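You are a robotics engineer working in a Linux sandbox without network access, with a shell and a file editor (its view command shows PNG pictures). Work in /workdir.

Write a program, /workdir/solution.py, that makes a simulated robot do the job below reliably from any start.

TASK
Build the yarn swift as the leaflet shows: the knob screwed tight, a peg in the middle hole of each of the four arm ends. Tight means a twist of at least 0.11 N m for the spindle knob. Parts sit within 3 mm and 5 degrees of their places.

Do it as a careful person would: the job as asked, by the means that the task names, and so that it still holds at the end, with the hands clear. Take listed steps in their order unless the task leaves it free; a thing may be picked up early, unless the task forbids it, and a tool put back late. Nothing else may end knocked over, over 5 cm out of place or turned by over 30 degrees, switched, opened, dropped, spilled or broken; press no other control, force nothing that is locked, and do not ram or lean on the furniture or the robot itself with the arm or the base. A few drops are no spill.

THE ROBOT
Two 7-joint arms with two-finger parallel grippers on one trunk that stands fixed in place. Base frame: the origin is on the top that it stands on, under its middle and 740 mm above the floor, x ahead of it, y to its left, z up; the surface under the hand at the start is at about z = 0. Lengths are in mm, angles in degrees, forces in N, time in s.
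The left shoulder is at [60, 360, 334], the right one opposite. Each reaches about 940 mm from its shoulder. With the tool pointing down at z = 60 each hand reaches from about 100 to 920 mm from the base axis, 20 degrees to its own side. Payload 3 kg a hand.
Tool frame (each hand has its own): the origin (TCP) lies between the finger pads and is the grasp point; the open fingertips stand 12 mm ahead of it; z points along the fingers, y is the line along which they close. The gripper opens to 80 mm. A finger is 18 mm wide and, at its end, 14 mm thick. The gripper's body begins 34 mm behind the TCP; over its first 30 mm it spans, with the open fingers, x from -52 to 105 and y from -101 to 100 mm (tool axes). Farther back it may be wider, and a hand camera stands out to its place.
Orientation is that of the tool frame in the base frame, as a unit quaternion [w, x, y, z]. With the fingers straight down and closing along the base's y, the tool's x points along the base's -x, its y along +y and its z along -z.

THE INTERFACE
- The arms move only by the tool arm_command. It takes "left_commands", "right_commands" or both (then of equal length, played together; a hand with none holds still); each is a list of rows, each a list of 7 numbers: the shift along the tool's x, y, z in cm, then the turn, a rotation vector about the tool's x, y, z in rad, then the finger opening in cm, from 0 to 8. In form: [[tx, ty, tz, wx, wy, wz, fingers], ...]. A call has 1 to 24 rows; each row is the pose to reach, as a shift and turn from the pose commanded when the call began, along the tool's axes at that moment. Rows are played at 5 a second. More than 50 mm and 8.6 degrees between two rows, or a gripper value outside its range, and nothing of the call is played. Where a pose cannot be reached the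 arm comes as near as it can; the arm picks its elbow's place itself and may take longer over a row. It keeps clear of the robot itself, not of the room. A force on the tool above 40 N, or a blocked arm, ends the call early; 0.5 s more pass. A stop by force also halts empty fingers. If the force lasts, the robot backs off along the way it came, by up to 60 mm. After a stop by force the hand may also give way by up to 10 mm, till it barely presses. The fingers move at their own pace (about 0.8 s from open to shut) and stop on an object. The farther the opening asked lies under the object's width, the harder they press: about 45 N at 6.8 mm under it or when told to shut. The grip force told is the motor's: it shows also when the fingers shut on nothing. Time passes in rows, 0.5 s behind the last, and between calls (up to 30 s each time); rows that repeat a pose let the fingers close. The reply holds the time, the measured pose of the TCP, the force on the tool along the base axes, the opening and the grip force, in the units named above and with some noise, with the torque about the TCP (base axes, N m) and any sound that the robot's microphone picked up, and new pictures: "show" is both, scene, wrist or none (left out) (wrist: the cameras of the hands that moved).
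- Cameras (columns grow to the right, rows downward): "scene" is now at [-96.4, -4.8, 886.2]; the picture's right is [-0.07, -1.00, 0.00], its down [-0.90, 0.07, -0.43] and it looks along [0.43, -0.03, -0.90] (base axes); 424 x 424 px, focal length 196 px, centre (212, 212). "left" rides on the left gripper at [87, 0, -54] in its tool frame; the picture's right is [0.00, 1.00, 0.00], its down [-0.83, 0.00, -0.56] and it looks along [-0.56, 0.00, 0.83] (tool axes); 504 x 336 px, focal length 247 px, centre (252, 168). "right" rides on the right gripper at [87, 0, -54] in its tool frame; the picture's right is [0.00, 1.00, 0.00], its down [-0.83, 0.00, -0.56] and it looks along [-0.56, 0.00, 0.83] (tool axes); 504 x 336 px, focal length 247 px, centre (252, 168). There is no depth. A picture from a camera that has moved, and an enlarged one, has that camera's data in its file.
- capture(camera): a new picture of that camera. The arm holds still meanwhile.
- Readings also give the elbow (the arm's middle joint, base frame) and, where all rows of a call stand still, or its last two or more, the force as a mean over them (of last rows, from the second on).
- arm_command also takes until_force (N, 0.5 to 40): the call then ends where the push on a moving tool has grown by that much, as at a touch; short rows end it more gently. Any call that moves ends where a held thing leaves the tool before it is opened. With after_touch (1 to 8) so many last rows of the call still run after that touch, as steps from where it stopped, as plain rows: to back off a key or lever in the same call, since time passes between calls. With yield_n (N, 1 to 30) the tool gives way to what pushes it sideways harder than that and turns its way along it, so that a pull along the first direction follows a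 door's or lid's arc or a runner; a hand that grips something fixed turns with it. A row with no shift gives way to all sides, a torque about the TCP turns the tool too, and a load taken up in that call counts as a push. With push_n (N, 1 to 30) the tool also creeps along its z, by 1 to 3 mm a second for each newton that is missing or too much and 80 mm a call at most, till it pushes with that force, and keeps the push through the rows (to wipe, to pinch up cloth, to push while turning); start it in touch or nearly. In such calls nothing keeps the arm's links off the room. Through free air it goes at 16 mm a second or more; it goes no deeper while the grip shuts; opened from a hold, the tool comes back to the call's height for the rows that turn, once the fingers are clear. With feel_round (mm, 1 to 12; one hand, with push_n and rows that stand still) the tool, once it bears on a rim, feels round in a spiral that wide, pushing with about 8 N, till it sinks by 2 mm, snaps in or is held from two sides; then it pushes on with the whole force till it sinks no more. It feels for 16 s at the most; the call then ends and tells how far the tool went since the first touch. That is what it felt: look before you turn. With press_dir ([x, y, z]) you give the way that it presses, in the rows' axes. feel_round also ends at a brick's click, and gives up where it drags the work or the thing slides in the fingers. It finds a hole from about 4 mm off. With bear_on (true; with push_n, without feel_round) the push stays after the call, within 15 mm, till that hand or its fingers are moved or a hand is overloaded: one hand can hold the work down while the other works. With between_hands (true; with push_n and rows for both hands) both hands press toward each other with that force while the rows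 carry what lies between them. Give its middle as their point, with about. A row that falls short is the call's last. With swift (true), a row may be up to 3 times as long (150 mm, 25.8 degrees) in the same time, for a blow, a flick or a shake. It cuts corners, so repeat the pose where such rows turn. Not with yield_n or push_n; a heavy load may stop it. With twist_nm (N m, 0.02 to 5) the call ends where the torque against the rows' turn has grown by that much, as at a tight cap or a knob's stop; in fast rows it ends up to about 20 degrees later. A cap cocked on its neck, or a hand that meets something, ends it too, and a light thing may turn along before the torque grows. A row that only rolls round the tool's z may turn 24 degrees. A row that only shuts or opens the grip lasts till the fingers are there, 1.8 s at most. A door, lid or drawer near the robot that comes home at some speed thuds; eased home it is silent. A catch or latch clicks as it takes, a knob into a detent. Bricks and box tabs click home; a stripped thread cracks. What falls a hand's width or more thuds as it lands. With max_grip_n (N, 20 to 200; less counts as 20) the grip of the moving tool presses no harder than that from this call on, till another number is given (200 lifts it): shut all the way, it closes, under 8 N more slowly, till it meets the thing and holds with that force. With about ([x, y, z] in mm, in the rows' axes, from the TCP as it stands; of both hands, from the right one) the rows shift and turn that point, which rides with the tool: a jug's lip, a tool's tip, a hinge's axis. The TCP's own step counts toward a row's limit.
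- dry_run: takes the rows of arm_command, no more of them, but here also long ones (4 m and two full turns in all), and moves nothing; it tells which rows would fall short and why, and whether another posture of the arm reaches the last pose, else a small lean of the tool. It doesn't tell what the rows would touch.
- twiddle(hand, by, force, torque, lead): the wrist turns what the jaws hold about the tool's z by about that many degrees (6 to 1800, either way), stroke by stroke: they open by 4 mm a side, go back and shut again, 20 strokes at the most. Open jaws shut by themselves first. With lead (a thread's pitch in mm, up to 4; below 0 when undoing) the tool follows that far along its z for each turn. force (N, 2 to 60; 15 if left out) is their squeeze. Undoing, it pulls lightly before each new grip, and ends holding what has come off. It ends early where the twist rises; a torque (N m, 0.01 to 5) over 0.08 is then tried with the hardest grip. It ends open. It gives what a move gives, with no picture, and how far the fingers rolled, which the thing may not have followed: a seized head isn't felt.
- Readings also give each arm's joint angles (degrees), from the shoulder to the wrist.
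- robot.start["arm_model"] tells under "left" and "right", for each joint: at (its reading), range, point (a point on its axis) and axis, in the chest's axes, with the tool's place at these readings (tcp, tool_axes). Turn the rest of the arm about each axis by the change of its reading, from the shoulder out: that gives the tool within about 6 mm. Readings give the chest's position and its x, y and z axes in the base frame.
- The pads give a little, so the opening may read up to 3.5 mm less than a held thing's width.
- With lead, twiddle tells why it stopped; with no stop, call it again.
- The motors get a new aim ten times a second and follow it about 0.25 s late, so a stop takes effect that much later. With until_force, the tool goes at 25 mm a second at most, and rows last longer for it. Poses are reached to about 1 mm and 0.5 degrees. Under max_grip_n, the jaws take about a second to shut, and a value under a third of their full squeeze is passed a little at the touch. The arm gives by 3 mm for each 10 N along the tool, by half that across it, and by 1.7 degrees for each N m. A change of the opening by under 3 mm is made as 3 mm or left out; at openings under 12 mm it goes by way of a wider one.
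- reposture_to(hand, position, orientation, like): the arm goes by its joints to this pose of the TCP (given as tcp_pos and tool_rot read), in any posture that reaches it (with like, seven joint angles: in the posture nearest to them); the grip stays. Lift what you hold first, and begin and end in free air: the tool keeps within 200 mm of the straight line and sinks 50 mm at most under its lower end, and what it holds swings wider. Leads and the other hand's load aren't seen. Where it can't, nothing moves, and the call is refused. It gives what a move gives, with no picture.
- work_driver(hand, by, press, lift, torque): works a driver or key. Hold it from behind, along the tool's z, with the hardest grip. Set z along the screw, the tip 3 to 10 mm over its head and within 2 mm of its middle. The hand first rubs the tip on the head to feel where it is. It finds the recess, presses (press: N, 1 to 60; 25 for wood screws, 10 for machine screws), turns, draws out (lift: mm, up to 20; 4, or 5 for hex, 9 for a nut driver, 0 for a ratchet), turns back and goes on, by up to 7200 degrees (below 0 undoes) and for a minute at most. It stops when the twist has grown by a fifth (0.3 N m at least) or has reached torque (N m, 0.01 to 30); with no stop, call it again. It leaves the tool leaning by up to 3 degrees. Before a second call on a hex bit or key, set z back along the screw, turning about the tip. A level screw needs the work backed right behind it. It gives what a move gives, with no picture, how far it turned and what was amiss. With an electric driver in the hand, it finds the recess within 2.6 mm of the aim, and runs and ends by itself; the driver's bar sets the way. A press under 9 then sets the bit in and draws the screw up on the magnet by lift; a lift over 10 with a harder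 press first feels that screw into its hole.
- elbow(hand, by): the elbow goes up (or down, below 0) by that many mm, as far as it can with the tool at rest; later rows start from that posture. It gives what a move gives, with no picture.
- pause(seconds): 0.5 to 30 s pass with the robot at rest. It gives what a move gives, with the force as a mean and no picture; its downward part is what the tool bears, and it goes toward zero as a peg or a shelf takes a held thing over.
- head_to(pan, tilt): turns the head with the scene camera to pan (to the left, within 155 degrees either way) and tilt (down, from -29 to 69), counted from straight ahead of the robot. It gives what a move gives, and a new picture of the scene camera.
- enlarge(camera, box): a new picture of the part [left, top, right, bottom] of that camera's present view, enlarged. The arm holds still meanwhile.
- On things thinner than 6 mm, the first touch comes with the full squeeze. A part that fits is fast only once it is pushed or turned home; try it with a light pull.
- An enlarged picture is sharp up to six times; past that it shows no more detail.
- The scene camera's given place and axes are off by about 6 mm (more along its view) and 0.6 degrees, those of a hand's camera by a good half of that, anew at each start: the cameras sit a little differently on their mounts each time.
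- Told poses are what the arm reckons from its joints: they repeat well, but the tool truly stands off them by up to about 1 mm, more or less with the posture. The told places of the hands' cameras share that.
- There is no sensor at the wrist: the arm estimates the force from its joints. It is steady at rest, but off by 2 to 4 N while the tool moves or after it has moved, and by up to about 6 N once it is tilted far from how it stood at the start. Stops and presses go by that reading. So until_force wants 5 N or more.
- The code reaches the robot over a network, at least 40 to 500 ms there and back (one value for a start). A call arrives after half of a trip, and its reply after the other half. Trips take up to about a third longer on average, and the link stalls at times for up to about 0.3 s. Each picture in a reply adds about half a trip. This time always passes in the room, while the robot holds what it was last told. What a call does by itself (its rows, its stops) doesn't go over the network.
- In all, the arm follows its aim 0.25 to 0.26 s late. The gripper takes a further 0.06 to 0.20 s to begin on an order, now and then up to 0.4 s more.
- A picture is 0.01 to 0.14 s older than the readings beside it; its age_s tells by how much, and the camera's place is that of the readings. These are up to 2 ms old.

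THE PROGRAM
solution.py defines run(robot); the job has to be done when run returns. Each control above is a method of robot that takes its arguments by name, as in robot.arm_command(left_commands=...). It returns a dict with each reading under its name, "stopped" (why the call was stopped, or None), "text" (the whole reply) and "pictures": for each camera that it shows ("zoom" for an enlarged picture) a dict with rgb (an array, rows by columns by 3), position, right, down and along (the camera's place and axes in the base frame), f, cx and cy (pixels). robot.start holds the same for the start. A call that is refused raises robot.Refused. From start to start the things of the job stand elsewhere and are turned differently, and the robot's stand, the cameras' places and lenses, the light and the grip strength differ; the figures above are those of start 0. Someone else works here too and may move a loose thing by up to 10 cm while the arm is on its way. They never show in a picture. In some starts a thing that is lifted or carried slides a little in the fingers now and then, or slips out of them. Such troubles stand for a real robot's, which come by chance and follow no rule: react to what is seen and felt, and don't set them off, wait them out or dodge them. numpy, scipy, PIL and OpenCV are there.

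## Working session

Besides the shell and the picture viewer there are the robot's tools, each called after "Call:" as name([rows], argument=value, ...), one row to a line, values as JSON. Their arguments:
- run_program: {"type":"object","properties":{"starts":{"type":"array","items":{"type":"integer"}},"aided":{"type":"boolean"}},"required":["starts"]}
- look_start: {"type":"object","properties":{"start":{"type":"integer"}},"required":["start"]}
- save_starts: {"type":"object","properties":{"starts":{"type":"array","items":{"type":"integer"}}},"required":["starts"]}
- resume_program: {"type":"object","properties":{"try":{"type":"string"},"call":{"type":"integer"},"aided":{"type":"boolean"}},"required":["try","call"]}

Start 0 reads:
clock: 0.0
left_tcp_pos: [522.9, 244.2, 319.4]
left_tool_rot: [0.0, 0.0, 1.0, 0.0]
left_contact_force: [0.0, 0.0, 0.0]
left_torque: [0.0, 0.0, 0.0]
left_grip_width: 79.9
left_finger_force: 0.1
left_joint angles: [7.3, -11.2, 6.5, 133.1, 1.5, 58.0, 13.0]
left_elbow: [77.0, 347.9, 660.0]
right_tcp_pos: [539.8, -196.8, 293.7]
right_tool_rot: [0.0, 0.0, 1.0, 0.0]
right_contact_force: [0.0, 0.0, 0.0]
right_torque: [0.0, 0.0, 0.0]
right_grip_width: 79.9
right_finger_force: 0.0
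right_joint angles: [13.1, -4.5, 5.6, 129.8, 0.5, 54.6, 18.4]
right_elbow: [114.2, -339.2, 654.8]
chest position: [0.1, 0.0, 334.1]
chest axes: [[1.0, 0.0004, 0.0], [-0.0004, 1.0, 0.0], [0.0, 0.0, 1.0]]
head pan, tilt: [-4.2, 64.5]
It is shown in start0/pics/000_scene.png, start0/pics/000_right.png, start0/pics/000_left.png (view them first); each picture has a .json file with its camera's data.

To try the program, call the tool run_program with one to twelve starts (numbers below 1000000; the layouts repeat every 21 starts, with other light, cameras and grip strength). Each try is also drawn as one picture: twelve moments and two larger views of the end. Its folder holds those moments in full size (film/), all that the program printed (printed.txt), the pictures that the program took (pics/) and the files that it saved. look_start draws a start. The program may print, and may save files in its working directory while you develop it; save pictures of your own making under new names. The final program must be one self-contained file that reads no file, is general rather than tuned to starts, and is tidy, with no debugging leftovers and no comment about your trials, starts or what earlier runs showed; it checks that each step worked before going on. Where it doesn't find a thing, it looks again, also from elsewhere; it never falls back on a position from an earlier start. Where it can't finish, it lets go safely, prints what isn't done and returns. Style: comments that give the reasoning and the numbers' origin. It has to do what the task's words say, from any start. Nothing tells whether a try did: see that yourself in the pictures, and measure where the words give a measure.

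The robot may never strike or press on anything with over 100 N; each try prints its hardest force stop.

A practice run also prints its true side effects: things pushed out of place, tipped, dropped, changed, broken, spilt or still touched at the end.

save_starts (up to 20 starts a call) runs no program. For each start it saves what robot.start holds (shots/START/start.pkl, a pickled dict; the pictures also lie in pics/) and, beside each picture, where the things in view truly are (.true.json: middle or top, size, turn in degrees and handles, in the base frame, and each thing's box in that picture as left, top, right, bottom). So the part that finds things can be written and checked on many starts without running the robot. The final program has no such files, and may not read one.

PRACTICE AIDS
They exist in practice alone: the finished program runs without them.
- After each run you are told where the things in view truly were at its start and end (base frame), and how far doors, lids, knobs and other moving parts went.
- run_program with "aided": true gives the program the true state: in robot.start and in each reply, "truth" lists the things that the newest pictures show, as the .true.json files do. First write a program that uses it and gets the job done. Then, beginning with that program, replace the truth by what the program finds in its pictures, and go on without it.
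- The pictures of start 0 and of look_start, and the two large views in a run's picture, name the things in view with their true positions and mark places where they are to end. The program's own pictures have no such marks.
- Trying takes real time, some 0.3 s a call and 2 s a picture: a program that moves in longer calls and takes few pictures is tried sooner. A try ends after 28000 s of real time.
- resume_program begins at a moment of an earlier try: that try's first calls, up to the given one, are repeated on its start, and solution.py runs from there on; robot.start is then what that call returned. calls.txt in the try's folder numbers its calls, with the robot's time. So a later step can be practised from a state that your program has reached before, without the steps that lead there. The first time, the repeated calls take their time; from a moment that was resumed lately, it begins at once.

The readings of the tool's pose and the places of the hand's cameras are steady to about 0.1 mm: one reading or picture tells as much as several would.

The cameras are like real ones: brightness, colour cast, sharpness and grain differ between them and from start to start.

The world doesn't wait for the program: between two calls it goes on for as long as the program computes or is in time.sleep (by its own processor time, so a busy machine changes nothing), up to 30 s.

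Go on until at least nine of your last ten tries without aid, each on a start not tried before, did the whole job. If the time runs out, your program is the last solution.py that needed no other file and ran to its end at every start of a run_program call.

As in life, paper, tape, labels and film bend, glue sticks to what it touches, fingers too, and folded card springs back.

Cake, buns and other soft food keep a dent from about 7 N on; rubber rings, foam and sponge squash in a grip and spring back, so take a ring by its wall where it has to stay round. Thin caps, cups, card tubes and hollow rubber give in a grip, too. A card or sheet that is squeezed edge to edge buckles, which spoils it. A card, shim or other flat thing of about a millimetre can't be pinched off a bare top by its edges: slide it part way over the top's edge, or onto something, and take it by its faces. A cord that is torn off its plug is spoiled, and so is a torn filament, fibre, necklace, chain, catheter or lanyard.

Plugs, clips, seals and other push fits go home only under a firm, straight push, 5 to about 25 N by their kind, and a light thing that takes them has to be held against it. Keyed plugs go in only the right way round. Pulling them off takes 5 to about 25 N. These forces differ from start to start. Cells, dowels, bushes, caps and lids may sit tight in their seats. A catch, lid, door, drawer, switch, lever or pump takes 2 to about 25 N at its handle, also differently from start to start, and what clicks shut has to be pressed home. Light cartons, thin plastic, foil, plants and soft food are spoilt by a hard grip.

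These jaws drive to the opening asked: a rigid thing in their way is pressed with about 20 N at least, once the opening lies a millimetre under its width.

```bash
cd /workdir; ls -laR . | head -50; cat start0/pics/*.json; nproc; free -g; python3 -V
```

```text
.:
total 16
drwxr-xr-x  4 agent agent 4096 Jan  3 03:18 .
drwxr-xr-x 22 root  root  4096 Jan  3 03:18 ..
drwxr-xr-x  2 agent agent 4096 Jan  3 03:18 pics
drwxr-xr-x  3 agent agent 4096 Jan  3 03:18 start0

./pics:
total 8
drwxr-xr-x 2 agent agent 4096 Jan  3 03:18 .
drwxr-xr-x 4 agent agent 4096 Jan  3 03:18 ..

./start0:
total 12
drwxr-xr-x 3 agent agent 4096 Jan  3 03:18 .
drwxr-xr-x 4 agent agent 4096 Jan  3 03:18 ..
drwxr-xr-x 2 agent agent 4096 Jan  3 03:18 pics

./start0/pics:
total 772
drwxr-xr-x 2 agent agent   4096 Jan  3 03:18 .
drwxr-xr-x 3 agent agent   4096 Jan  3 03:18 ..
-rw-r--r-- 1 agent agent    193 Jan  1  1970 000_left.json
-rw-r--r-- 1 agent agent 223923 Jan  1  1970 000_left.png
-rw-r--r-- 1 agent agent    192 Jan  1  1970 000_right.json
-rw-r--r-- 1 agent agent 256946 Jan  1  1970 000_right.png
-rw-r--r-- 1 agent agent    195 Jan  1  1970 000_scene.json
-rw-r--r-- 1 agent agent 283712 Jan  1  1970 000_scene.png
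{"position": [435.7, 243.6, 373.4], "right": [-0.0026, 1.0, -0.0003], "down": [0.8273, 0.0023, 0.5618], "along": [0.5618, 0.0012, -0.8273], "f": 246.6, "cx": 252.0, "cy": 168.0, "age_s": 0.029}{"position": [453.5, -195.7, 348.1], "right": [-0.0014, 1.0, 0.0001], "down": [0.8274, 0.001, 0.5616], "along": [0.5616, 0.0009, -0.8274], "f": 246.6, "cx": 252.0, "cy": 168.0, "age_s": 0.027}{"position": [-96.4, -4.8, 886.2], "right": [-0.0737, -0.9973, 0.0], "down": [-0.9005, 0.0666, -0.4298], "along": [0.4286, -0.0317, -0.9029], "f": 195.9, "cx": 212.0, "cy": 212.0, "age_s": 0.041}2
               total        used        free      shared  buff/cache   available
Mem:               3           0           3           0           0           3
Swap:              0           0           0
Python 3.13.15
```

View /workdir/start0/pics/000_scene.png

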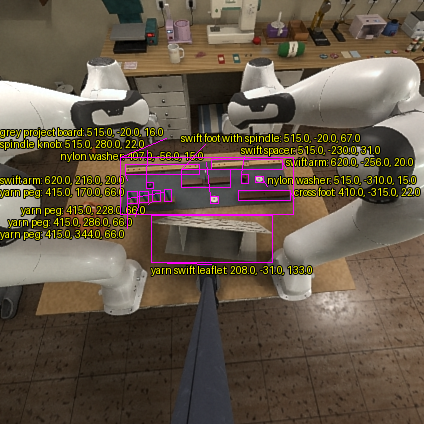

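View /workdir/start0/pics/000_right.png

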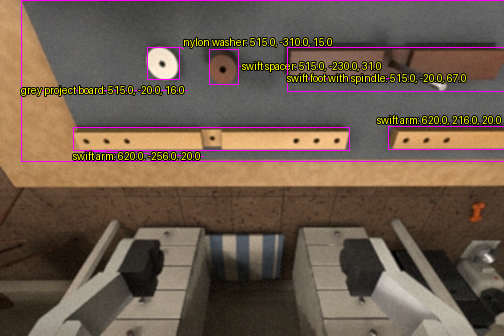

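View /workdir/start0/pics/000_left.png

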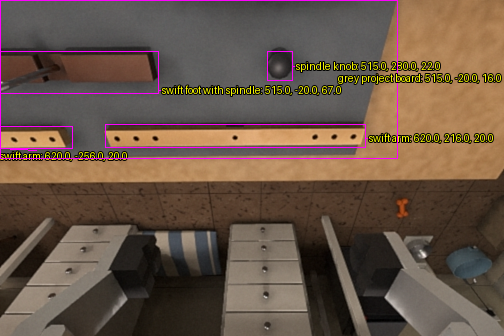

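Call:
save_starts(starts=[0,1,2,3,4,5,6,7,8,9])

```text
shots/0: start.pkl, pics/000_scene.true.json, pics/000_right.true.json, pics/000_left.true.json
shots/1: start.pkl, pics/000_scene.true.json, pics/000_right.true.json, pics/000_left.true.json
shots/2: start.pkl, pics/000_scene.true.json, pics/000_right.true.json, pics/000_left.true.json
shots/3: start.pkl, 
shots/4: start.pkl, pics/000_scene.true.json, pics/000_right.true.json, pics/000_left.true.json
shots/5: start.pkl, pics/000_scene.true.json, pics/000_right.true.json, pics/000_left.true.json
shots/6: start.pkl, pics/000_scene.true.json, pics/000_right.true.json, pics/000_left.true.json
shots/7: start.pkl, pics/000_scene.true.json, pics/000_right.true.json, pics/000_left.true.json
shots/8: start.pkl, pics/000_scene.true.json, pics/000_right.true.json, pics/000_left.true.json
shots/9: start.pkl, pics/000_scene.true.json, pics/000_right.true.json, pics/000_left.true.json
```

```bash
cd /workdir; cat > solution.py <<'E'
import numpy as np
def run(robot):
    print(robot.start.keys())
    print(robot.start['text'])
    print(robot.start['arm_model'])
    print(robot.start.get('truth'))
    r=robot.enlarge(camera='scene', box=[145,190,285,280])
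    print(r['text'])
    r=robot.enlarge(camera='scene', box=[110,140,210,220])
    r=robot.enlarge(camera='scene', box=[200,140,300,220])
    r=robot.enlarge(camera='scene', box=[150,200,220,250])
    r=robot.enlarge(camera='scene', box=[210,200,280,250])
E
```

```text
(no output)
```

Call:
run_program(starts=[0], aided=true)

```text
start 0: the program ran to its end; ended at 0 s after 5 calls; force stops 0; side effects: none; picture: runs/002_start0/film.png
truly, at the start (base frame, mm): cross foot middle [410.0, -315.0, 22.0], turned 90.0 degrees; swift spacer middle [515.0, -230.0, 31.0], turned 90.0 degrees; swift arm middle [620.0, -256.0, 20.0], turned 90.0 degrees; nylon washer middle [515.0, -310.0, 15.0], turned 90.0 degrees; swift arm middle [620.0, 216.0, 20.0], turned 90.0 degrees; nylon washer middle [407.0, -56.0, 15.0], turned -30.0 degrees; yarn peg middle [415.0, 170.0, 66.0], turned 90.0 degrees; yarn peg middle [415.0, 228.0, 66.0], turned 90.0 degrees; yarn peg middle [415.0, 286.0, 66.0], turned 90.0 degrees; yarn peg middle [415.0, 344.0, 66.0], turned 90.0 degrees; spindle knob middle [515.0, 280.0, 22.0], turned 90.0 degrees; swift foot with spindle middle [515.0, -20.0, 67.0], turned 90.0 degrees; grey project board middle [515.0, -20.0, 16.0], turned 90.0 degrees; yarn swift leaflet middle [208.0, -31.0, 133.0], turned 80.0 degrees
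truly, at the end (base frame, mm): cross foot middle [410.0, -315.0, 22.0], turned 90.0 degrees; swift spacer middle [515.0, -230.0, 31.0], turned 90.0 degrees; swift arm middle [620.0, -256.0, 20.0], turned 90.0 degrees; nylon washer middle [515.0, -310.0, 15.0], turned 90.0 degrees; swift arm middle [620.0, 216.0, 20.0], turned 90.0 degrees; nylon washer middle [407.0, -56.0, 15.0], turned -30.0 degrees; yarn peg middle [415.0, 170.0, 66.0], turned 90.0 degrees; yarn peg middle [415.0, 228.0, 66.0], turned 90.0 degrees; yarn peg middle [415.0, 286.0, 66.0], turned 90.0 degrees; yarn peg middle [415.0, 344.0, 66.0], turned 90.0 degrees; spindle knob middle [515.0, 280.0, 22.0], turned 90.0 degrees; swift foot with spindle middle [515.0, -20.0, 67.0], turned 90.0 degrees; grey project board middle [515.0, -20.0, 16.0], turned 90.0 degrees; yarn swift leaflet middle [208.0, -31.0, 133.0], turned 80.0 degrees
360.0, 0.0], [35.9, -365.6, 315.1], [113.8, -339.2, 321.5], [456.1, -224.6, 166.6], [456.1, -224.6, 166.6], [539.7, -196.8, 59.7]], 'axis': [[0.0, 0.0, 1.0], [-0.2272, 0.9739, 0.0], [-0.0761, -0.0178, 0.9969], [-0.3205, 0.9472, -0.0076], [0.7741, 0.2573, -0.5785], [-0.3153, 0.949, 0.0002], [0.0002, 0.0003, -1.0]], 'slides': [False, False, False, False, False, False, False], 'tcp': [539.7, -196.8, -40.3], 'tool_axes': [[-1.0, 0.0008, -0.0002], [0.0008, 1.0, 0.0003], [0.0002, 0.0003, -1.0]]}}
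[{'name': 'cross foot', 'centre': [410.0, -315.0, 22.0], 'size': [260.0, 34.0, 22.0], 'yaw': 90.0, 'tilt': 180, 'foot_top_z': [11.0, 33.0]}, {'name': 'swift spacer', 'centre': [515.0, -230.0, 31.0], 'size': [32.0, 32.0, 40.0], 'yaw': 90.0, 'tilt': 0, 'foot_top_z': [11.0, 51.0]}, {'name': 'swift arm', 'centre': [620.0, -256.0, 20.0], 'size': [400.0, 28.0, 18.0], 'yaw': 90.0, 'tilt': 0, 'foot_top_z': [11.0, 29.0]}, {'name': 'nylon washer', 'centre': [515.0, -310.0, 15.0], 'size': [38.0, 38.0, 8.0], 'yaw': 90.0, 'tilt': 0, 'foot_top_z': [11.0, 19.0]}, {'name': 'swift arm', 'centre': [620.0, 216.0, 20.0], 'size': [400.0, 28.0, 18.0], 'yaw': 90.0, 'tilt': 180, 'foot_top_z': [11.0, 29.0]}, {'name': 'nylon washer', 'centre': [407.0, -56.0, 15.0], 'size': [38.0, 38.0, 8.0], 'yaw': -30.0, 'tilt': 0, 'foot_top_z': [11.0, 19.0]}, {'name': 'yarn peg', 'centre': [415.0, 170.0, 66.0], 'size': [19.0, 19.0, 101.0], 'yaw': 90.0, 'tilt': 0, 'foot_top_z': [15.0, 116.0]}, {'name': 'yarn peg', 'centre': [415.0, 228.0, 66.0], 'size': [19.0, 19.0, 101.0], 'yaw': 90.0, 'tilt': 0, 'foot_top_z': [15.0, 116.0]}, {'name': 'yarn peg', 'centre': [415.0, 286.0, 66.0], 'size': [19.0, 19.0, 101.0], 'yaw': 90.0, 'tilt': 0, 'foot_top_z': [15.0, 116.0]}, {'name': 'yarn peg', 'centre': [415.0, 344.0, 66.0], 'size': [19.0, 19.0, 101.0], 'yaw': 90.0, 'tilt': 0, 'foot_top_z': [15.0, 116.0]}, {'name': 'spindle knob', 'centre': [515.0, 280.0, 22.0], 'size': [34.0, 33.0, 21.0], 'yaw': 90.0, 'tilt': 0, 'foot_top_z': [11.0, 32.0]}, {'name': 'swift foot with spindle', 'centre': [515.0, -20.0, 67.0], 'size': [260.0, 34.0, 111.0], 'yaw': 90.0, 'tilt': 0, 'foot_top_z': [11.0, 122.0]}, {'name': 'grey project board', 'centre': [515.0, -20.0, 16.0], 'size': [880.0, 300.0, 31.0], 'yaw': 90.0, 'tilt': 0, 'foot_top_z': [0.0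, 31.0]}, {'name': 'yarn swift leaflet', 'centre': [208.0, -31.0, 133.0], 'size': [420.0, 193.0, 265.0], 'yaw': 80.0, 'tilt': 0, 'foot_top_z': [0.0, 265.0]}]
3.03 times; it has an f, cx and cy of its own
```

```bash
cd /workdir; ls -R runs/002_start0 shots/3; cat runs/002_start0/printed.txt | cut -c1-3000 | head -40; cat runs/002_start0/calls.txt
```

```text
runs/002_start0:
calls.txt
film
film.png
pics
printed.txt
solution.py

runs/002_start0/film:
00_0s.png
01_0s.png
02_0s.png
03_0s.png
04_0s.png
05_0s.png
06_0s.png
07_0s.png
08_0s.png
09_0s.png
10_0s.png
11_0s.png

runs/002_start0/pics:
000_left.json
000_left.png
000_right.json
000_right.png
000_scene.json
000_scene.png
001_zoom.json
001_zoom.png
002_zoom.json
002_zoom.png
003_zoom.json
003_zoom.png
004_zoom.json
004_zoom.png
005_zoom.json
005_zoom.png

shots/3:
pics
start.pkl

shots/3/pics:
000_left.json
000_left.png
000_right.json
000_right.png
000_scene.json
000_scene.png
dict_keys(['stopped', 'text', 'clock', 'left_tcp_pos', 'left_tool_rot', 'left_contact_force', 'left_torque', 'left_grip_width', 'left_finger_force', 'left_joint angles', 'left_elbow', 'right_tcp_pos', 'right_tool_rot', 'right_contact_force', 'right_torque', 'right_grip_width', 'right_finger_force', 'right_joint angles', 'right_elbow', 'chest position', 'chest axes', 'head pan, tilt', 'truth', 'pictures', 'arm_model'])
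clock: 0.0
left_tcp_pos: [522.9, 244.2, 319.4]
left_tool_rot: [0.0, 0.0, 1.0, 0.0]
left_contact_force: [0.0, 0.0, 0.0]
left_torque: [0.0, 0.0, 0.0]
left_grip_width: 79.9
left_finger_force: 0.1
left_joint angles: [7.3, -11.2, 6.5, 133.1, 1.5, 58.0, 13.0]
left_elbow: [77.0, 347.9, 660.0]
right_tcp_pos: [539.8, -196.8, 293.7]
right_tool_rot: [0.0, 0.0, 1.0, 0.0]
right_contact_force: [0.0, 0.0, 0.0]
right_torque: [0.0, 0.0, 0.0]
right_grip_width: 79.9
right_finger_force: 0.0
right_joint angles: [13.1, -4.5, 5.6, 129.8, 0.5, 54.6, 18.4]
right_elbow: [114.2, -339.2, 654.8]
chest position: [0.1, 0.0, 334.1]
chest axes: [[1.0, 0.0004, 0.0], [-0.0004, 1.0, 0.0], [0.0, 0.0, 1.0]]
head pan, tilt: [-4.2, 64.5]
{'left': {'at': [7.34, -11.22, 6.5, 133.14, 1.48, 57.99, 12.95], 'range': [[-164.0, 164.0], [-99.0, 99.0], [-164.0, 164.0], [6.0, 174.0], [-164.0, 164.0], [-33.0, 179.0], [-209.0, 119.0]], 'point': [[60.0, 360.0, 0.0], [60.0, 360.0, 0.0], [-1.0, 367.9, 310.0], [77.6, 348.3, 325.9], [437.1, 263.6, 192.5], [437.1, 263.6, 192.5], [522.9, 243.9, 85.6]], 'axis': [[0.0, 0.0, -1.0], [0.1277, 0.9918, 0.0], [0.193, -0.0249, -0.9809], [0.237, 0.9713, 0.022], [-0.8267, 0.1897, 0.5297], [0.2237, 0.9747, 0.0001], [-0.0005, 0.0, 1.0]], 'slides': [False, False, False, False, False, False, False], 'tcp': [523.0, 243.9, -14.4], 'tool_axes': [[-1.0, -0.0005, -0.0005], [-0.0005, 1.0, 0.0], [0.0005, 0.0, -1.0]]}, 'right': {'at': [13.13, -4.48, 5.58, 129.81, 0.55, 54.64, 18.42], 'range': [[-164.0, 164.0], [-99.0, 99.0], [-164.0, 164.0], [6.0, 174.0], [-164.0, 164.0], [-33.0, 179.0], [-209.0, 119.0]], 'point': [[60.0, -360.0, 0.0], [60.0, -360.0, 0.0], [35.9, -365.6, 315.1], [113.8, -339.2, 321.5], [456.1, -224.6, 166.6], [456.1, -224.6, 166.6], [539.7, -196.8, 59.7]], 'axis': [[0.0, 0.0, 1.0], [-0.2272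, 0.9739, 0.0], [-0.0761, -0.0178, 0.9969], [-0.3205, 0.9472, -0.0076], [0.7741, 0.2573, -0.5785], [-0.3153, 0.949, 0.0002], [0.0002, 0.0003, -1.0]], 'slides': [False, False, False, False, False, False, False], 'tcp': [539.7, -196.8, -40.3], 'tool_axes': [[-1.0, 0.0008, -0.0002], [0.0008, 1.0, 0.0003], [0.0002, 0.0003, -1.0]]}}
[{'name': 'cross foot', 'centre': [410.0, -315.0, 22.0], 'size': [260.0, 34.0, 22.0], 'yaw': 90.0, 'tilt': 180, 'foot_top_z': [11.0, 33.0]}, {'name': 'swift spacer', 'centre': [515.0, -230.0, 31.0], 'size': [32.0, 32.0, 40.0], 'yaw': 90.0, 'tilt': 0, 'foot_top_z': [11.0, 51.0]}, {'name': 'swift arm', 'centre': [620.0, -256.0, 20.0], 'size': [400.0, 28.0, 18.0], 'yaw': 90.0, 'tilt': 0, 'foot_top_z': [11.0, 29.0]}, {'name': 'nylon washer', 'centre': [515.0, -310.0, 15.0], 'size': [38.0, 38.0, 8.0], 'yaw': 90.0, 'tilt': 0, 'foot_top_z': [11.0, 19.0]}, {'name': 'swift arm', 'centre': [620.0, 216.0, 20.0], 'size': [400.0, 28.0, 18.0], 'yaw': 90.0, 'tilt': 180, 'foot_top_z': [11.0, 29.0]}, {'name': 'nylon washer', 'centre': [407.0, -56.0, 15.0], 'size': [38.0, 38.0, 8.0], 'yaw': -30.0, 'tilt': 0, 'foot_top_z': [11.0, 19.0]}, {'name': 'yarn peg', 'centre': [415.0, 170.0, 66.0], 'size': [19.0, 19.0, 101.0], 'yaw': 90.0, 'tilt': 0, 'foot_top_z': [15.0, 116.0]}, {'name': 'yarn peg', 'centre': [415.0, 228.0, 66.0], 'size': [19.0, 19.0, 101.0], 'yaw': 90.0, 'tilt': 0, 'foot_top_z': [15.0, 116.0]}, {'name': 'yarn peg', 'centre': [415.0, 286.0, 66.0], 'size': [19.0, 19.0, 101.0], 'yaw': 90.0, 'tilt': 0, 'foot_top_z': [15.0, 116.0]}, {'name': 'yarn peg', 'centre': [415.0, 344.0, 66.0], 'size': [19.0, 19.0, 101.0], 'yaw': 90.0, 'tilt': 0, 'foot_top_z': [15.0, 116.0]}, {'name': 'spindle knob', 'centre': [515.0, 280.0, 22.0], 'size': [34.0, 33.0, 21.0], 'yaw': 90.0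, 'tilt': 0, 'foot_top_z': [11.0, 32.0]}, {'name': 'swift foot with spindle', 'centre': [515.0, -20.0, 67.0], 'size': [260.0, 34.0, 111.0], 'yaw': 90.0, 'tilt': 0, 'foot_top_z': [11.0, 122.0]}, {'name': 'grey project board', 'centre': [515.0, -20.0, 16.0], 'size': [880.0, 300.0, 31.0], 'yaw': 90.0, 'tilt': 0, 'foot_top_z': [0.0, 31.0]}, {'name': 'yarn swift leaflet', 'centre': [208.0, -31.0, 133.0], 'size': [420.0, 193.0, 265.0], 'yaw': 80.0, 'tilt': 0, 'foot_top_z': [0.0, 265.0]}]
3.03 times; it has an f, cx and cy of its own
1 0.1 s enlarge
2 0.1 s enlarge
3 0.2 s enlarge
4 0.3 s enlarge
5 0.4 s enlarge
```

View /workdir/runs/002_start0/film.png

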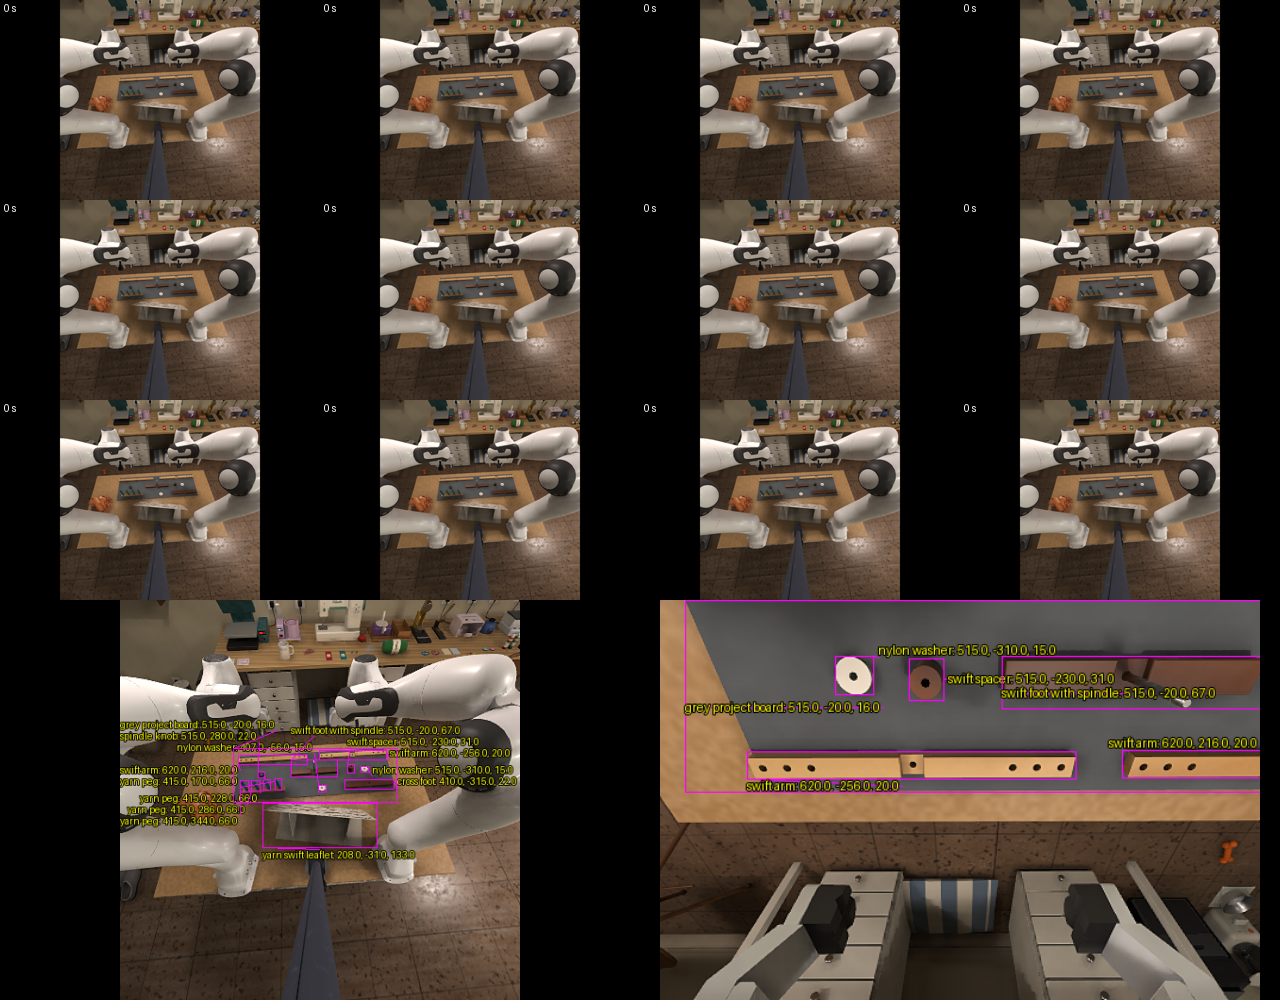

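```bash
cd /workdir; cat > mont.py <<'E'
import sys
from PIL import Image, ImageDraw
out=sys.argv[1]; cols=int(sys.argv[2]); sc=float(sys.argv[3]); fs=sys.argv[4:]
ims=[Image.open(f).convert('RGB') for f in fs]
ims=[i.resize((int(i.width*sc),int(i.height*sc)),Image.LANCZOS) for i in ims]
w=max(i.width for i in ims); h=max(i.height for i in ims)
rows=(len(ims)+cols-1)//cols
M=Image.new('RGB',(w*cols,h*rows))
for k,i in enumerate(ims):
    M.paste(i,((k%cols)*w,(k//cols)*h)); ImageDraw.Draw(M).text(((k%cols)*w+3,(k//cols)*h+3),'/'.join(fs[k].split('/')[-3:]),fill=(255,255,0))
M.save(out)
E
python3 mont.py pics/a.png 3 1.2 runs/002_start0/pics/00[1-5]_zoom.png
python3 mont.py pics/b.png 4 0.9 shots/*/pics/000_scene.png
python3 - <<'E'
import json,glob
for s in range(10):
    try: d=json.load(open(f'shots/{s}/pics/000_scene.true.json'))
    except: continue
    print(s)
    if s==0: print(d)
    for t in (d if isinstance(d,list) else d.get('things',[])):
        print('   ',t['name'],t.get('centre'),t.get('size'),t.get('yaw'),t.get('tilt'))
E
```

```text
0
{'time_s': 0.0, 'things': [{'name': 'cross foot', 'centre': [410.0, -315.0, 22.0], 'size': [260.0, 34.0, 22.0], 'yaw': 90.0, 'tilt': 180, 'foot_top_z': [11.0, 33.0], 'box': [238, 190, 290, 200]}, {'name': 'swift spacer', 'centre': [515.0, -230.0, 31.0], 'size': [32.0, 32.0, 40.0], 'yaw': 90.0, 'tilt': 0, 'foot_top_z': [11.0, 51.0], 'box': [241, 174, 248, 183]}, {'name': 'swift arm', 'centre': [620.0, -256.0, 20.0], 'size': [400.0, 28.0, 18.0], 'yaw': 90.0, 'tilt': 0, 'foot_top_z': [11.0, 29.0], 'box': [211, 159, 282, 169]}, {'name': 'nylon washer', 'centre': [515.0, -310.0, 15.0], 'size': [38.0, 38.0, 8.0], 'yaw': 90.0, 'tilt': 0, 'foot_top_z': [11.0, 19.0], 'box': [255, 176, 263, 182]}, {'name': 'swift arm', 'centre': [620.0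, 216.0, 20.0], 'size': [400.0, 28.0, 18.0], 'yaw': 90.0, 'tilt': 180, 'foot_top_z': [11.0, 29.0], 'box': [125, 164, 199, 174]}, {'name': 'nylon washer', 'centre': [407.0, -56.0, 15.0], 'size': [38.0, 38.0, 8.0], 'yaw': -30.0, 'tilt': 0, 'foot_top_z': [11.0, 19.0], 'box': [210, 196, 218, 203]}, {'name': 'yarn peg', 'centre': [415.0, 170.0, 66.0], 'size': [19.0, 19.0, 101.0], 'yaw': 90.0, 'tilt': 0, 'foot_top_z': [15.0, 116.0], 'box': [164, 189, 171, 201]}, {'name': 'yarn peg', 'centre': [415.0, 228.0, 66.0], 'size': [19.0, 19.0, 101.0], 'yaw': 90.0, 'tilt': 0, 'foot_top_z': [15.0, 116.0], 'box': [152, 190, 160, 201]}, {'name': 'yarn peg', 'centre': [415.0, 286.0, 66.0], 'size': [19.0, 19.0, 101.0], 'yaw': 90.0, 'tilt': 0, 'foot_top_z': [15.0, 116.0], 'box': [139, 191, 148, 202]}, {'name': 'yarn peg', 'centre': [415.0, 344.0, 66.0], 'size': [19.0, 19.0, 101.0], 'yaw': 90.0, 'tilt': 0, 'foot_top_z': [15.0, 116.0], 'box': [127, 191, 137, 203]}, {'name': 'spindle knob', 'centre': [515.0, 280.0, 22.0], 'size': [34.0, 33.0, 21.0], 'yaw': 90.0, 'tilt': 0, 'foot_top_z': [11.0, 32.0], 'box': [146, 182, 153, 188]}, {'name': 'swift foot with spindle', 'centre': [515.0, -20.0, 67.0], 'size': [260.0, 34.0, 111.0], 'yaw': 90.0, 'tilt': 0, 'foot_top_z': [11.0, 122.0], 'box': [181, 169, 230, 187]}, {'name': 'grey project board', 'centre': [515.0, -20.0, 16.0], 'size': [880.0, 300.0, 31.0], 'yaw': 90.0, 'tilt': 0, 'foot_top_z': [0.0, 31.0], 'box': [120, 157, 293, 214]}, {'name': 'yarn swift leaflet', 'centre': [208.0, -31.0, 133.0], 'size': [420.0, 193.0, 265.0], 'yaw': 80.0, 'tilt': 0, 'foot_top_z': [0.0, 265.0], 'box': [151, 215, 272, 262]}]}
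    cross foot [410.0, -315.0, 22.0] [260.0, 34.0, 22.0] 90.0 180
    swift spacer [515.0, -230.0, 31.0] [32.0, 32.0, 40.0] 90.0 0
    swift arm [620.0, -256.0, 20.0] [400.0, 28.0, 18.0] 90.0 0
    nylon washer [515.0, -310.0, 15.0] [38.0, 38.0, 8.0] 90.0 0
    swift arm [620.0, 216.0, 20.0] [400.0, 28.0, 18.0] 90.0 180
    nylon washer [407.0, -56.0, 15.0] [38.0, 38.0, 8.0] -30.0 0
    yarn peg [415.0, 170.0, 66.0] [19.0, 19.0, 101.0] 90.0 0
    yarn peg [415.0, 228.0, 66.0] [19.0, 19.0, 101.0] 90.0 0
    yarn peg [415.0, 286.0, 66.0] [19.0, 19.0, 101.0] 90.0 0
    yarn peg [415.0, 344.0, 66.0] [19.0, 19.0, 101.0] 90.0 0
    spindle knob [515.0, 280.0, 22.0] [34.0, 33.0, 21.0] 90.0 0
    swift foot with spindle [515.0, -20.0, 67.0] [260.0, 34.0, 111.0] 90.0 0
    grey project board [515.0, -20.0, 16.0] [880.0, 300.0, 31.0] 90.0 0
    yarn swift leaflet [208.0, -31.0, 133.0] [420.0, 193.0, 265.0] 80.0 0
1
    cross foot [410.0, -365.0, 22.0] [260.0, 34.0, 22.0] 90.0 180
    swift spacer [515.0, -280.0, 31.0] [32.0, 32.0, 40.0] 90.0 0
    swift arm [651.0, -310.0, 20.0] [400.0, 28.0, 18.0] 75.0 0
    nylon washer [515.0, -360.0, 15.0] [38.0, 38.0, 8.0] 90.0 0
    swift arm [620.0, 166.0, 20.0] [400.0, 28.0, 18.0] 90.0 180
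    nylon washer [377.0, -107.0, 15.0] [38.0, 38.0, 8.0] 89.0 0
    yarn peg [415.0, 120.0, 66.0] [19.0, 19.0, 101.0] 90.0 0
    yarn peg [415.0, 178.0, 66.0] [19.0, 19.0, 101.0] 90.0 0
    yarn peg [415.0, 236.0, 66.0] [19.0, 19.0, 101.0] 90.0 0
    yarn peg [415.0, 294.0, 66.0] [19.0, 19.0, 101.0] 90.0 0
    spindle knob [353.0, 222.0, 12.0] [34.0, 33.0, 21.0] -62.0 16
    swift foot with spindle [515.0, -70.0, 67.0] [260.0, 34.0, 111.0] 90.0 0
    grey project board [515.0, -70.0, 16.0] [880.0, 300.0, 31.0] 90.0 0
    orange t-shirt [339.0, 519.0, 31.0] None None None
2
    cross foot [410.0, -315.0, 22.0] [260.0, 34.0, 22.0] 90.0 180
    swift spacer [515.0, -230.0, 31.0] [32.0, 32.0, 40.0] 90.0 0
    swift arm [601.0, -375.0, 20.0] [400.0, 28.0, 18.0] 83.0 0
    nylon washer [515.0, -310.0, 15.0] [38.0, 38.0, 8.0] 90.0 0
    swift arm [620.0, 216.0, 20.0] [400.0, 28.0, 18.0] 90.0 180
    nylon washer [294.0, 239.0, 4.0] [38.0, 38.0, 8.0] -50.0 0
    yarn peg [415.0, 170.0, 66.0] [19.0, 19.0, 101.0] 90.0 0
    yarn peg [415.0, 228.0, 66.0] [19.0, 19.0, 101.0] 90.0 0
    yarn peg [415.0, 286.0, 66.0] [19.0, 19.0, 101.0] 90.0 0
    yarn peg [415.0, 344.0, 66.0] [19.0, 19.0, 101.0] 90.0 0
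    spindle knob [474.0, 273.0, 22.0] [34.0, 33.0, 21.0] 5.0 0
    swift foot with spindle [515.0, -20.0, 67.0] [260.0, 34.0, 111.0] 90.0 0
    grey project board [515.0, -20.0, 16.0] [880.0, 300.0, 31.0] 90.0 0
4
    cross foot [410.0, -315.0, 22.0] [260.0, 34.0, 22.0] 90.0 180
    swift spacer [515.0, -230.0, 31.0] [32.0, 32.0, 40.0] 90.0 0
    swift arm [627.0, -354.0, 20.0] [400.0, 28.0, 18.0] 76.0 0
    nylon washer [515.0, -310.0, 15.0] [38.0, 38.0, 8.0] 90.0 0
    swift arm [620.0, 216.0, 20.0] [400.0, 28.0, 18.0] 90.0 180
    nylon washer [324.0, 155.0, 4.0] [38.0, 38.0, 8.0] 0.0 0
    yarn peg [415.0, 170.0, 66.0] [19.0, 19.0, 101.0] 90.0 0
    yarn peg [415.0, 228.0, 66.0] [19.0, 19.0, 101.0] 90.0 0
    yarn peg [415.0, 286.0, 66.0] [19.0, 19.0, 101.0] 90.0 0
    yarn peg [415.0, 344.0, 66.0] [19.0, 19.0, 101.0] 90.0 0
    spindle knob [515.0, 280.0, 22.0] [34.0, 33.0, 21.0] 90.0 0
    swift foot with spindle [515.0, -20.0, 67.0] [260.0, 34.0, 111.0] 90.0 0
    grey project board [515.0, -20.0, 16.0] [880.0, 300.0, 31.0] 90.0 0
5
    cross foot [410.0, -315.0, 22.0] [260.0, 34.0, 22.0] 90.0 180
    swift spacer [515.0, -230.0, 31.0] [32.0, 32.0, 40.0] 90.0 0
    swift arm [645.0, -274.0, 20.0] [400.0, 28.0, 18.0] 80.0 0
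    nylon washer [515.0, -310.0, 15.0] [38.0, 38.0, 8.0] 90.0 0
    swift arm [620.0, 216.0, 20.0] [400.0, 28.0, 18.0] 90.0 180
    nylon washer [319.0, -105.0, 4.0] [38.0, 38.0, 8.0] -86.0 0
    yarn peg [415.0, 170.0, 66.0] [19.0, 19.0, 101.0] 90.0 0
    yarn peg [415.0, 228.0, 66.0] [19.0, 19.0, 101.0] 90.0 0
    yarn peg [415.0, 286.0, 66.0] [19.0, 19.0, 101.0] 90.0 0
    yarn peg [415.0, 344.0, 66.0] [19.0, 19.0, 101.0] 90.0 0
    spindle knob [515.0, 280.0, 22.0] [34.0, 33.0, 21.0] 90.0 0
    swift foot with spindle [515.0, -20.0, 67.0] [260.0, 34.0, 111.0] 90.0 0
    grey project board [515.0, -20.0, 16.0] [880.0, 300.0, 31.0] 90.0 0
6
    cross foot [410.0, -315.0, 22.0] [260.0, 34.0, 22.0] 90.0 180
    swift spacer [515.0, -230.0, 31.0] [32.0, 32.0, 40.0] 90.0 0
    swift arm [662.0, -204.0, 20.0] [400.0, 28.0, 18.0] -81.0 0
    nylon washer [515.0, -310.0, 15.0] [38.0, 38.0, 8.0] 90.0 0
    swift arm [620.0, 216.0, 20.0] [400.0, 28.0, 18.0] 90.0 180
    nylon washer [286.0, 413.0, 4.0] [38.0, 38.0, 8.0] -173.0 0
    yarn peg [415.0, 170.0, 66.0] [19.0, 19.0, 101.0] 90.0 0
    yarn peg [415.0, 228.0, 66.0] [19.0, 19.0, 101.0] 90.0 0
    yarn peg [415.0, 286.0, 66.0] [19.0, 19.0, 101.0] 90.0 0
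    yarn peg [415.0, 344.0, 66.0] [19.0, 19.0, 101.0] 90.0 0
    spindle knob [515.0, 280.0, 22.0] [34.0, 33.0, 21.0] 90.0 0
    swift foot with spindle [515.0, -20.0, 67.0] [260.0, 34.0, 111.0] 90.0 0
    grey project board [515.0, -20.0, 16.0] [880.0, 300.0, 31.0] 90.0 0
    orange t-shirt [339.0, 569.0, 31.0] None None None
7
    cross foot [410.0, -315.0, 22.0] [260.0, 34.0, 22.0] 90.0 180
    swift spacer [515.0, -230.0, 31.0] [32.0, 32.0, 40.0] 90.0 0
    swift arm [573.0, -312.0, 20.0] [400.0, 28.0, 18.0] 87.0 0
    nylon washer [515.0, -310.0, 15.0] [38.0, 38.0, 8.0] 90.0 0
    swift arm [620.0, 216.0, 20.0] [400.0, 28.0, 18.0] 90.0 180
    nylon washer [374.0, 68.0, 15.0] [38.0, 38.0, 8.0] -98.0 0
    yarn peg [415.0, 170.0, 66.0] [19.0, 19.0, 101.0] 90.0 0
    yarn peg [415.0, 228.0, 66.0] [19.0, 19.0, 101.0] 90.0 0
    yarn peg [415.0, 286.0, 66.0] [19.0, 19.0, 101.0] 90.0 0
    yarn peg [415.0, 344.0, 66.0] [19.0, 19.0, 101.0] 90.0 0
    spindle knob [481.0, 288.0, 22.0] [34.0, 33.0, 21.0] -122.0 0
    swift foot with spindle [515.0, -20.0, 67.0] [260.0, 34.0, 111.0] 90.0 0
    orange t-shirt [339.0, 569.0, 31.0] None None None
    grey project board [515.0, -20.0, 16.0] [880.0, 300.0, 31.0] 90.0 0
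8
    cross foot [410.0, -265.0, 22.0] [260.0, 34.0, 22.0] 90.0 180
    swift spacer [515.0, -180.0, 31.0] [32.0, 32.0, 40.0] 90.0 0
    swift arm [592.0, -300.0, 20.0] [400.0, 28.0, 18.0] 95.0 0
    nylon washer [515.0, -260.0, 15.0] [38.0, 38.0, 8.0] 90.0 0
    swift arm [620.0, 266.0, 20.0] [400.0, 28.0, 18.0] 90.0 180
    nylon washer [362.0, 474.0, 13.0] [38.0, 38.0, 8.0] -114.0 28
    yarn peg [415.0, 220.0, 66.0] [19.0, 19.0, 101.0] 90.0 0
    yarn peg [415.0, 278.0, 66.0] [19.0, 19.0, 101.0] 90.0 0
    yarn peg [415.0, 336.0, 66.0] [19.0, 19.0, 101.0] 90.0 0
    yarn peg [415.0, 394.0, 66.0] [19.0, 19.0, 101.0] 90.0 0
    spindle knob [515.0, 330.0, 22.0] [34.0, 33.0, 21.0] 90.0 0
    orange t-shirt [338.0, 619.0, 31.0] None None None
    swift foot with spindle [515.0, 30.0, 67.0] [260.0, 34.0, 111.0] 90.0 0
    grey project board [515.0, 30.0, 16.0] [880.0, 300.0, 31.0] 90.0 0
9
    cross foot [410.0, -315.0, 22.0] [260.0, 34.0, 22.0] 90.0 180
    swift spacer [515.0, -230.0, 31.0] [32.0, 32.0, 40.0] 90.0 0
    swift arm [620.0, -256.0, 20.0] [400.0, 28.0, 18.0] 90.0 0
    nylon washer [515.0, -310.0, 15.0] [38.0, 38.0, 8.0] 90.0 0
    swift arm [620.0, 216.0, 20.0] [400.0, 28.0, 18.0] 90.0 180
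    nylon washer [437.0, 17.0, 15.0] [38.0, 38.0, 8.0] -168.0 0
    yarn peg [415.0, 170.0, 66.0] [19.0, 19.0, 101.0] 90.0 0
    yarn peg [415.0, 228.0, 66.0] [19.0, 19.0, 101.0] 90.0 0
    yarn peg [415.0, 286.0, 66.0] [19.0, 19.0, 101.0] 90.0 0
    yarn peg [415.0, 344.0, 66.0] [19.0, 19.0, 101.0] 90.0 0
    spindle knob [515.0, 280.0, 22.0] [34.0, 33.0, 21.0] 90.0 0
    swift foot with spindle [515.0, -20.0, 67.0] [260.0, 34.0, 111.0] 90.0 0
    grey project board [515.0, -20.0, 16.0] [880.0, 300.0, 31.0] 90.0 0
    orange t-shirt [339.0, 569.0, 31.0] None None None
    yarn swift leaflet [195.0, -5.0, 133.0] [420.0, 193.0, 265.0] 85.0 0
```

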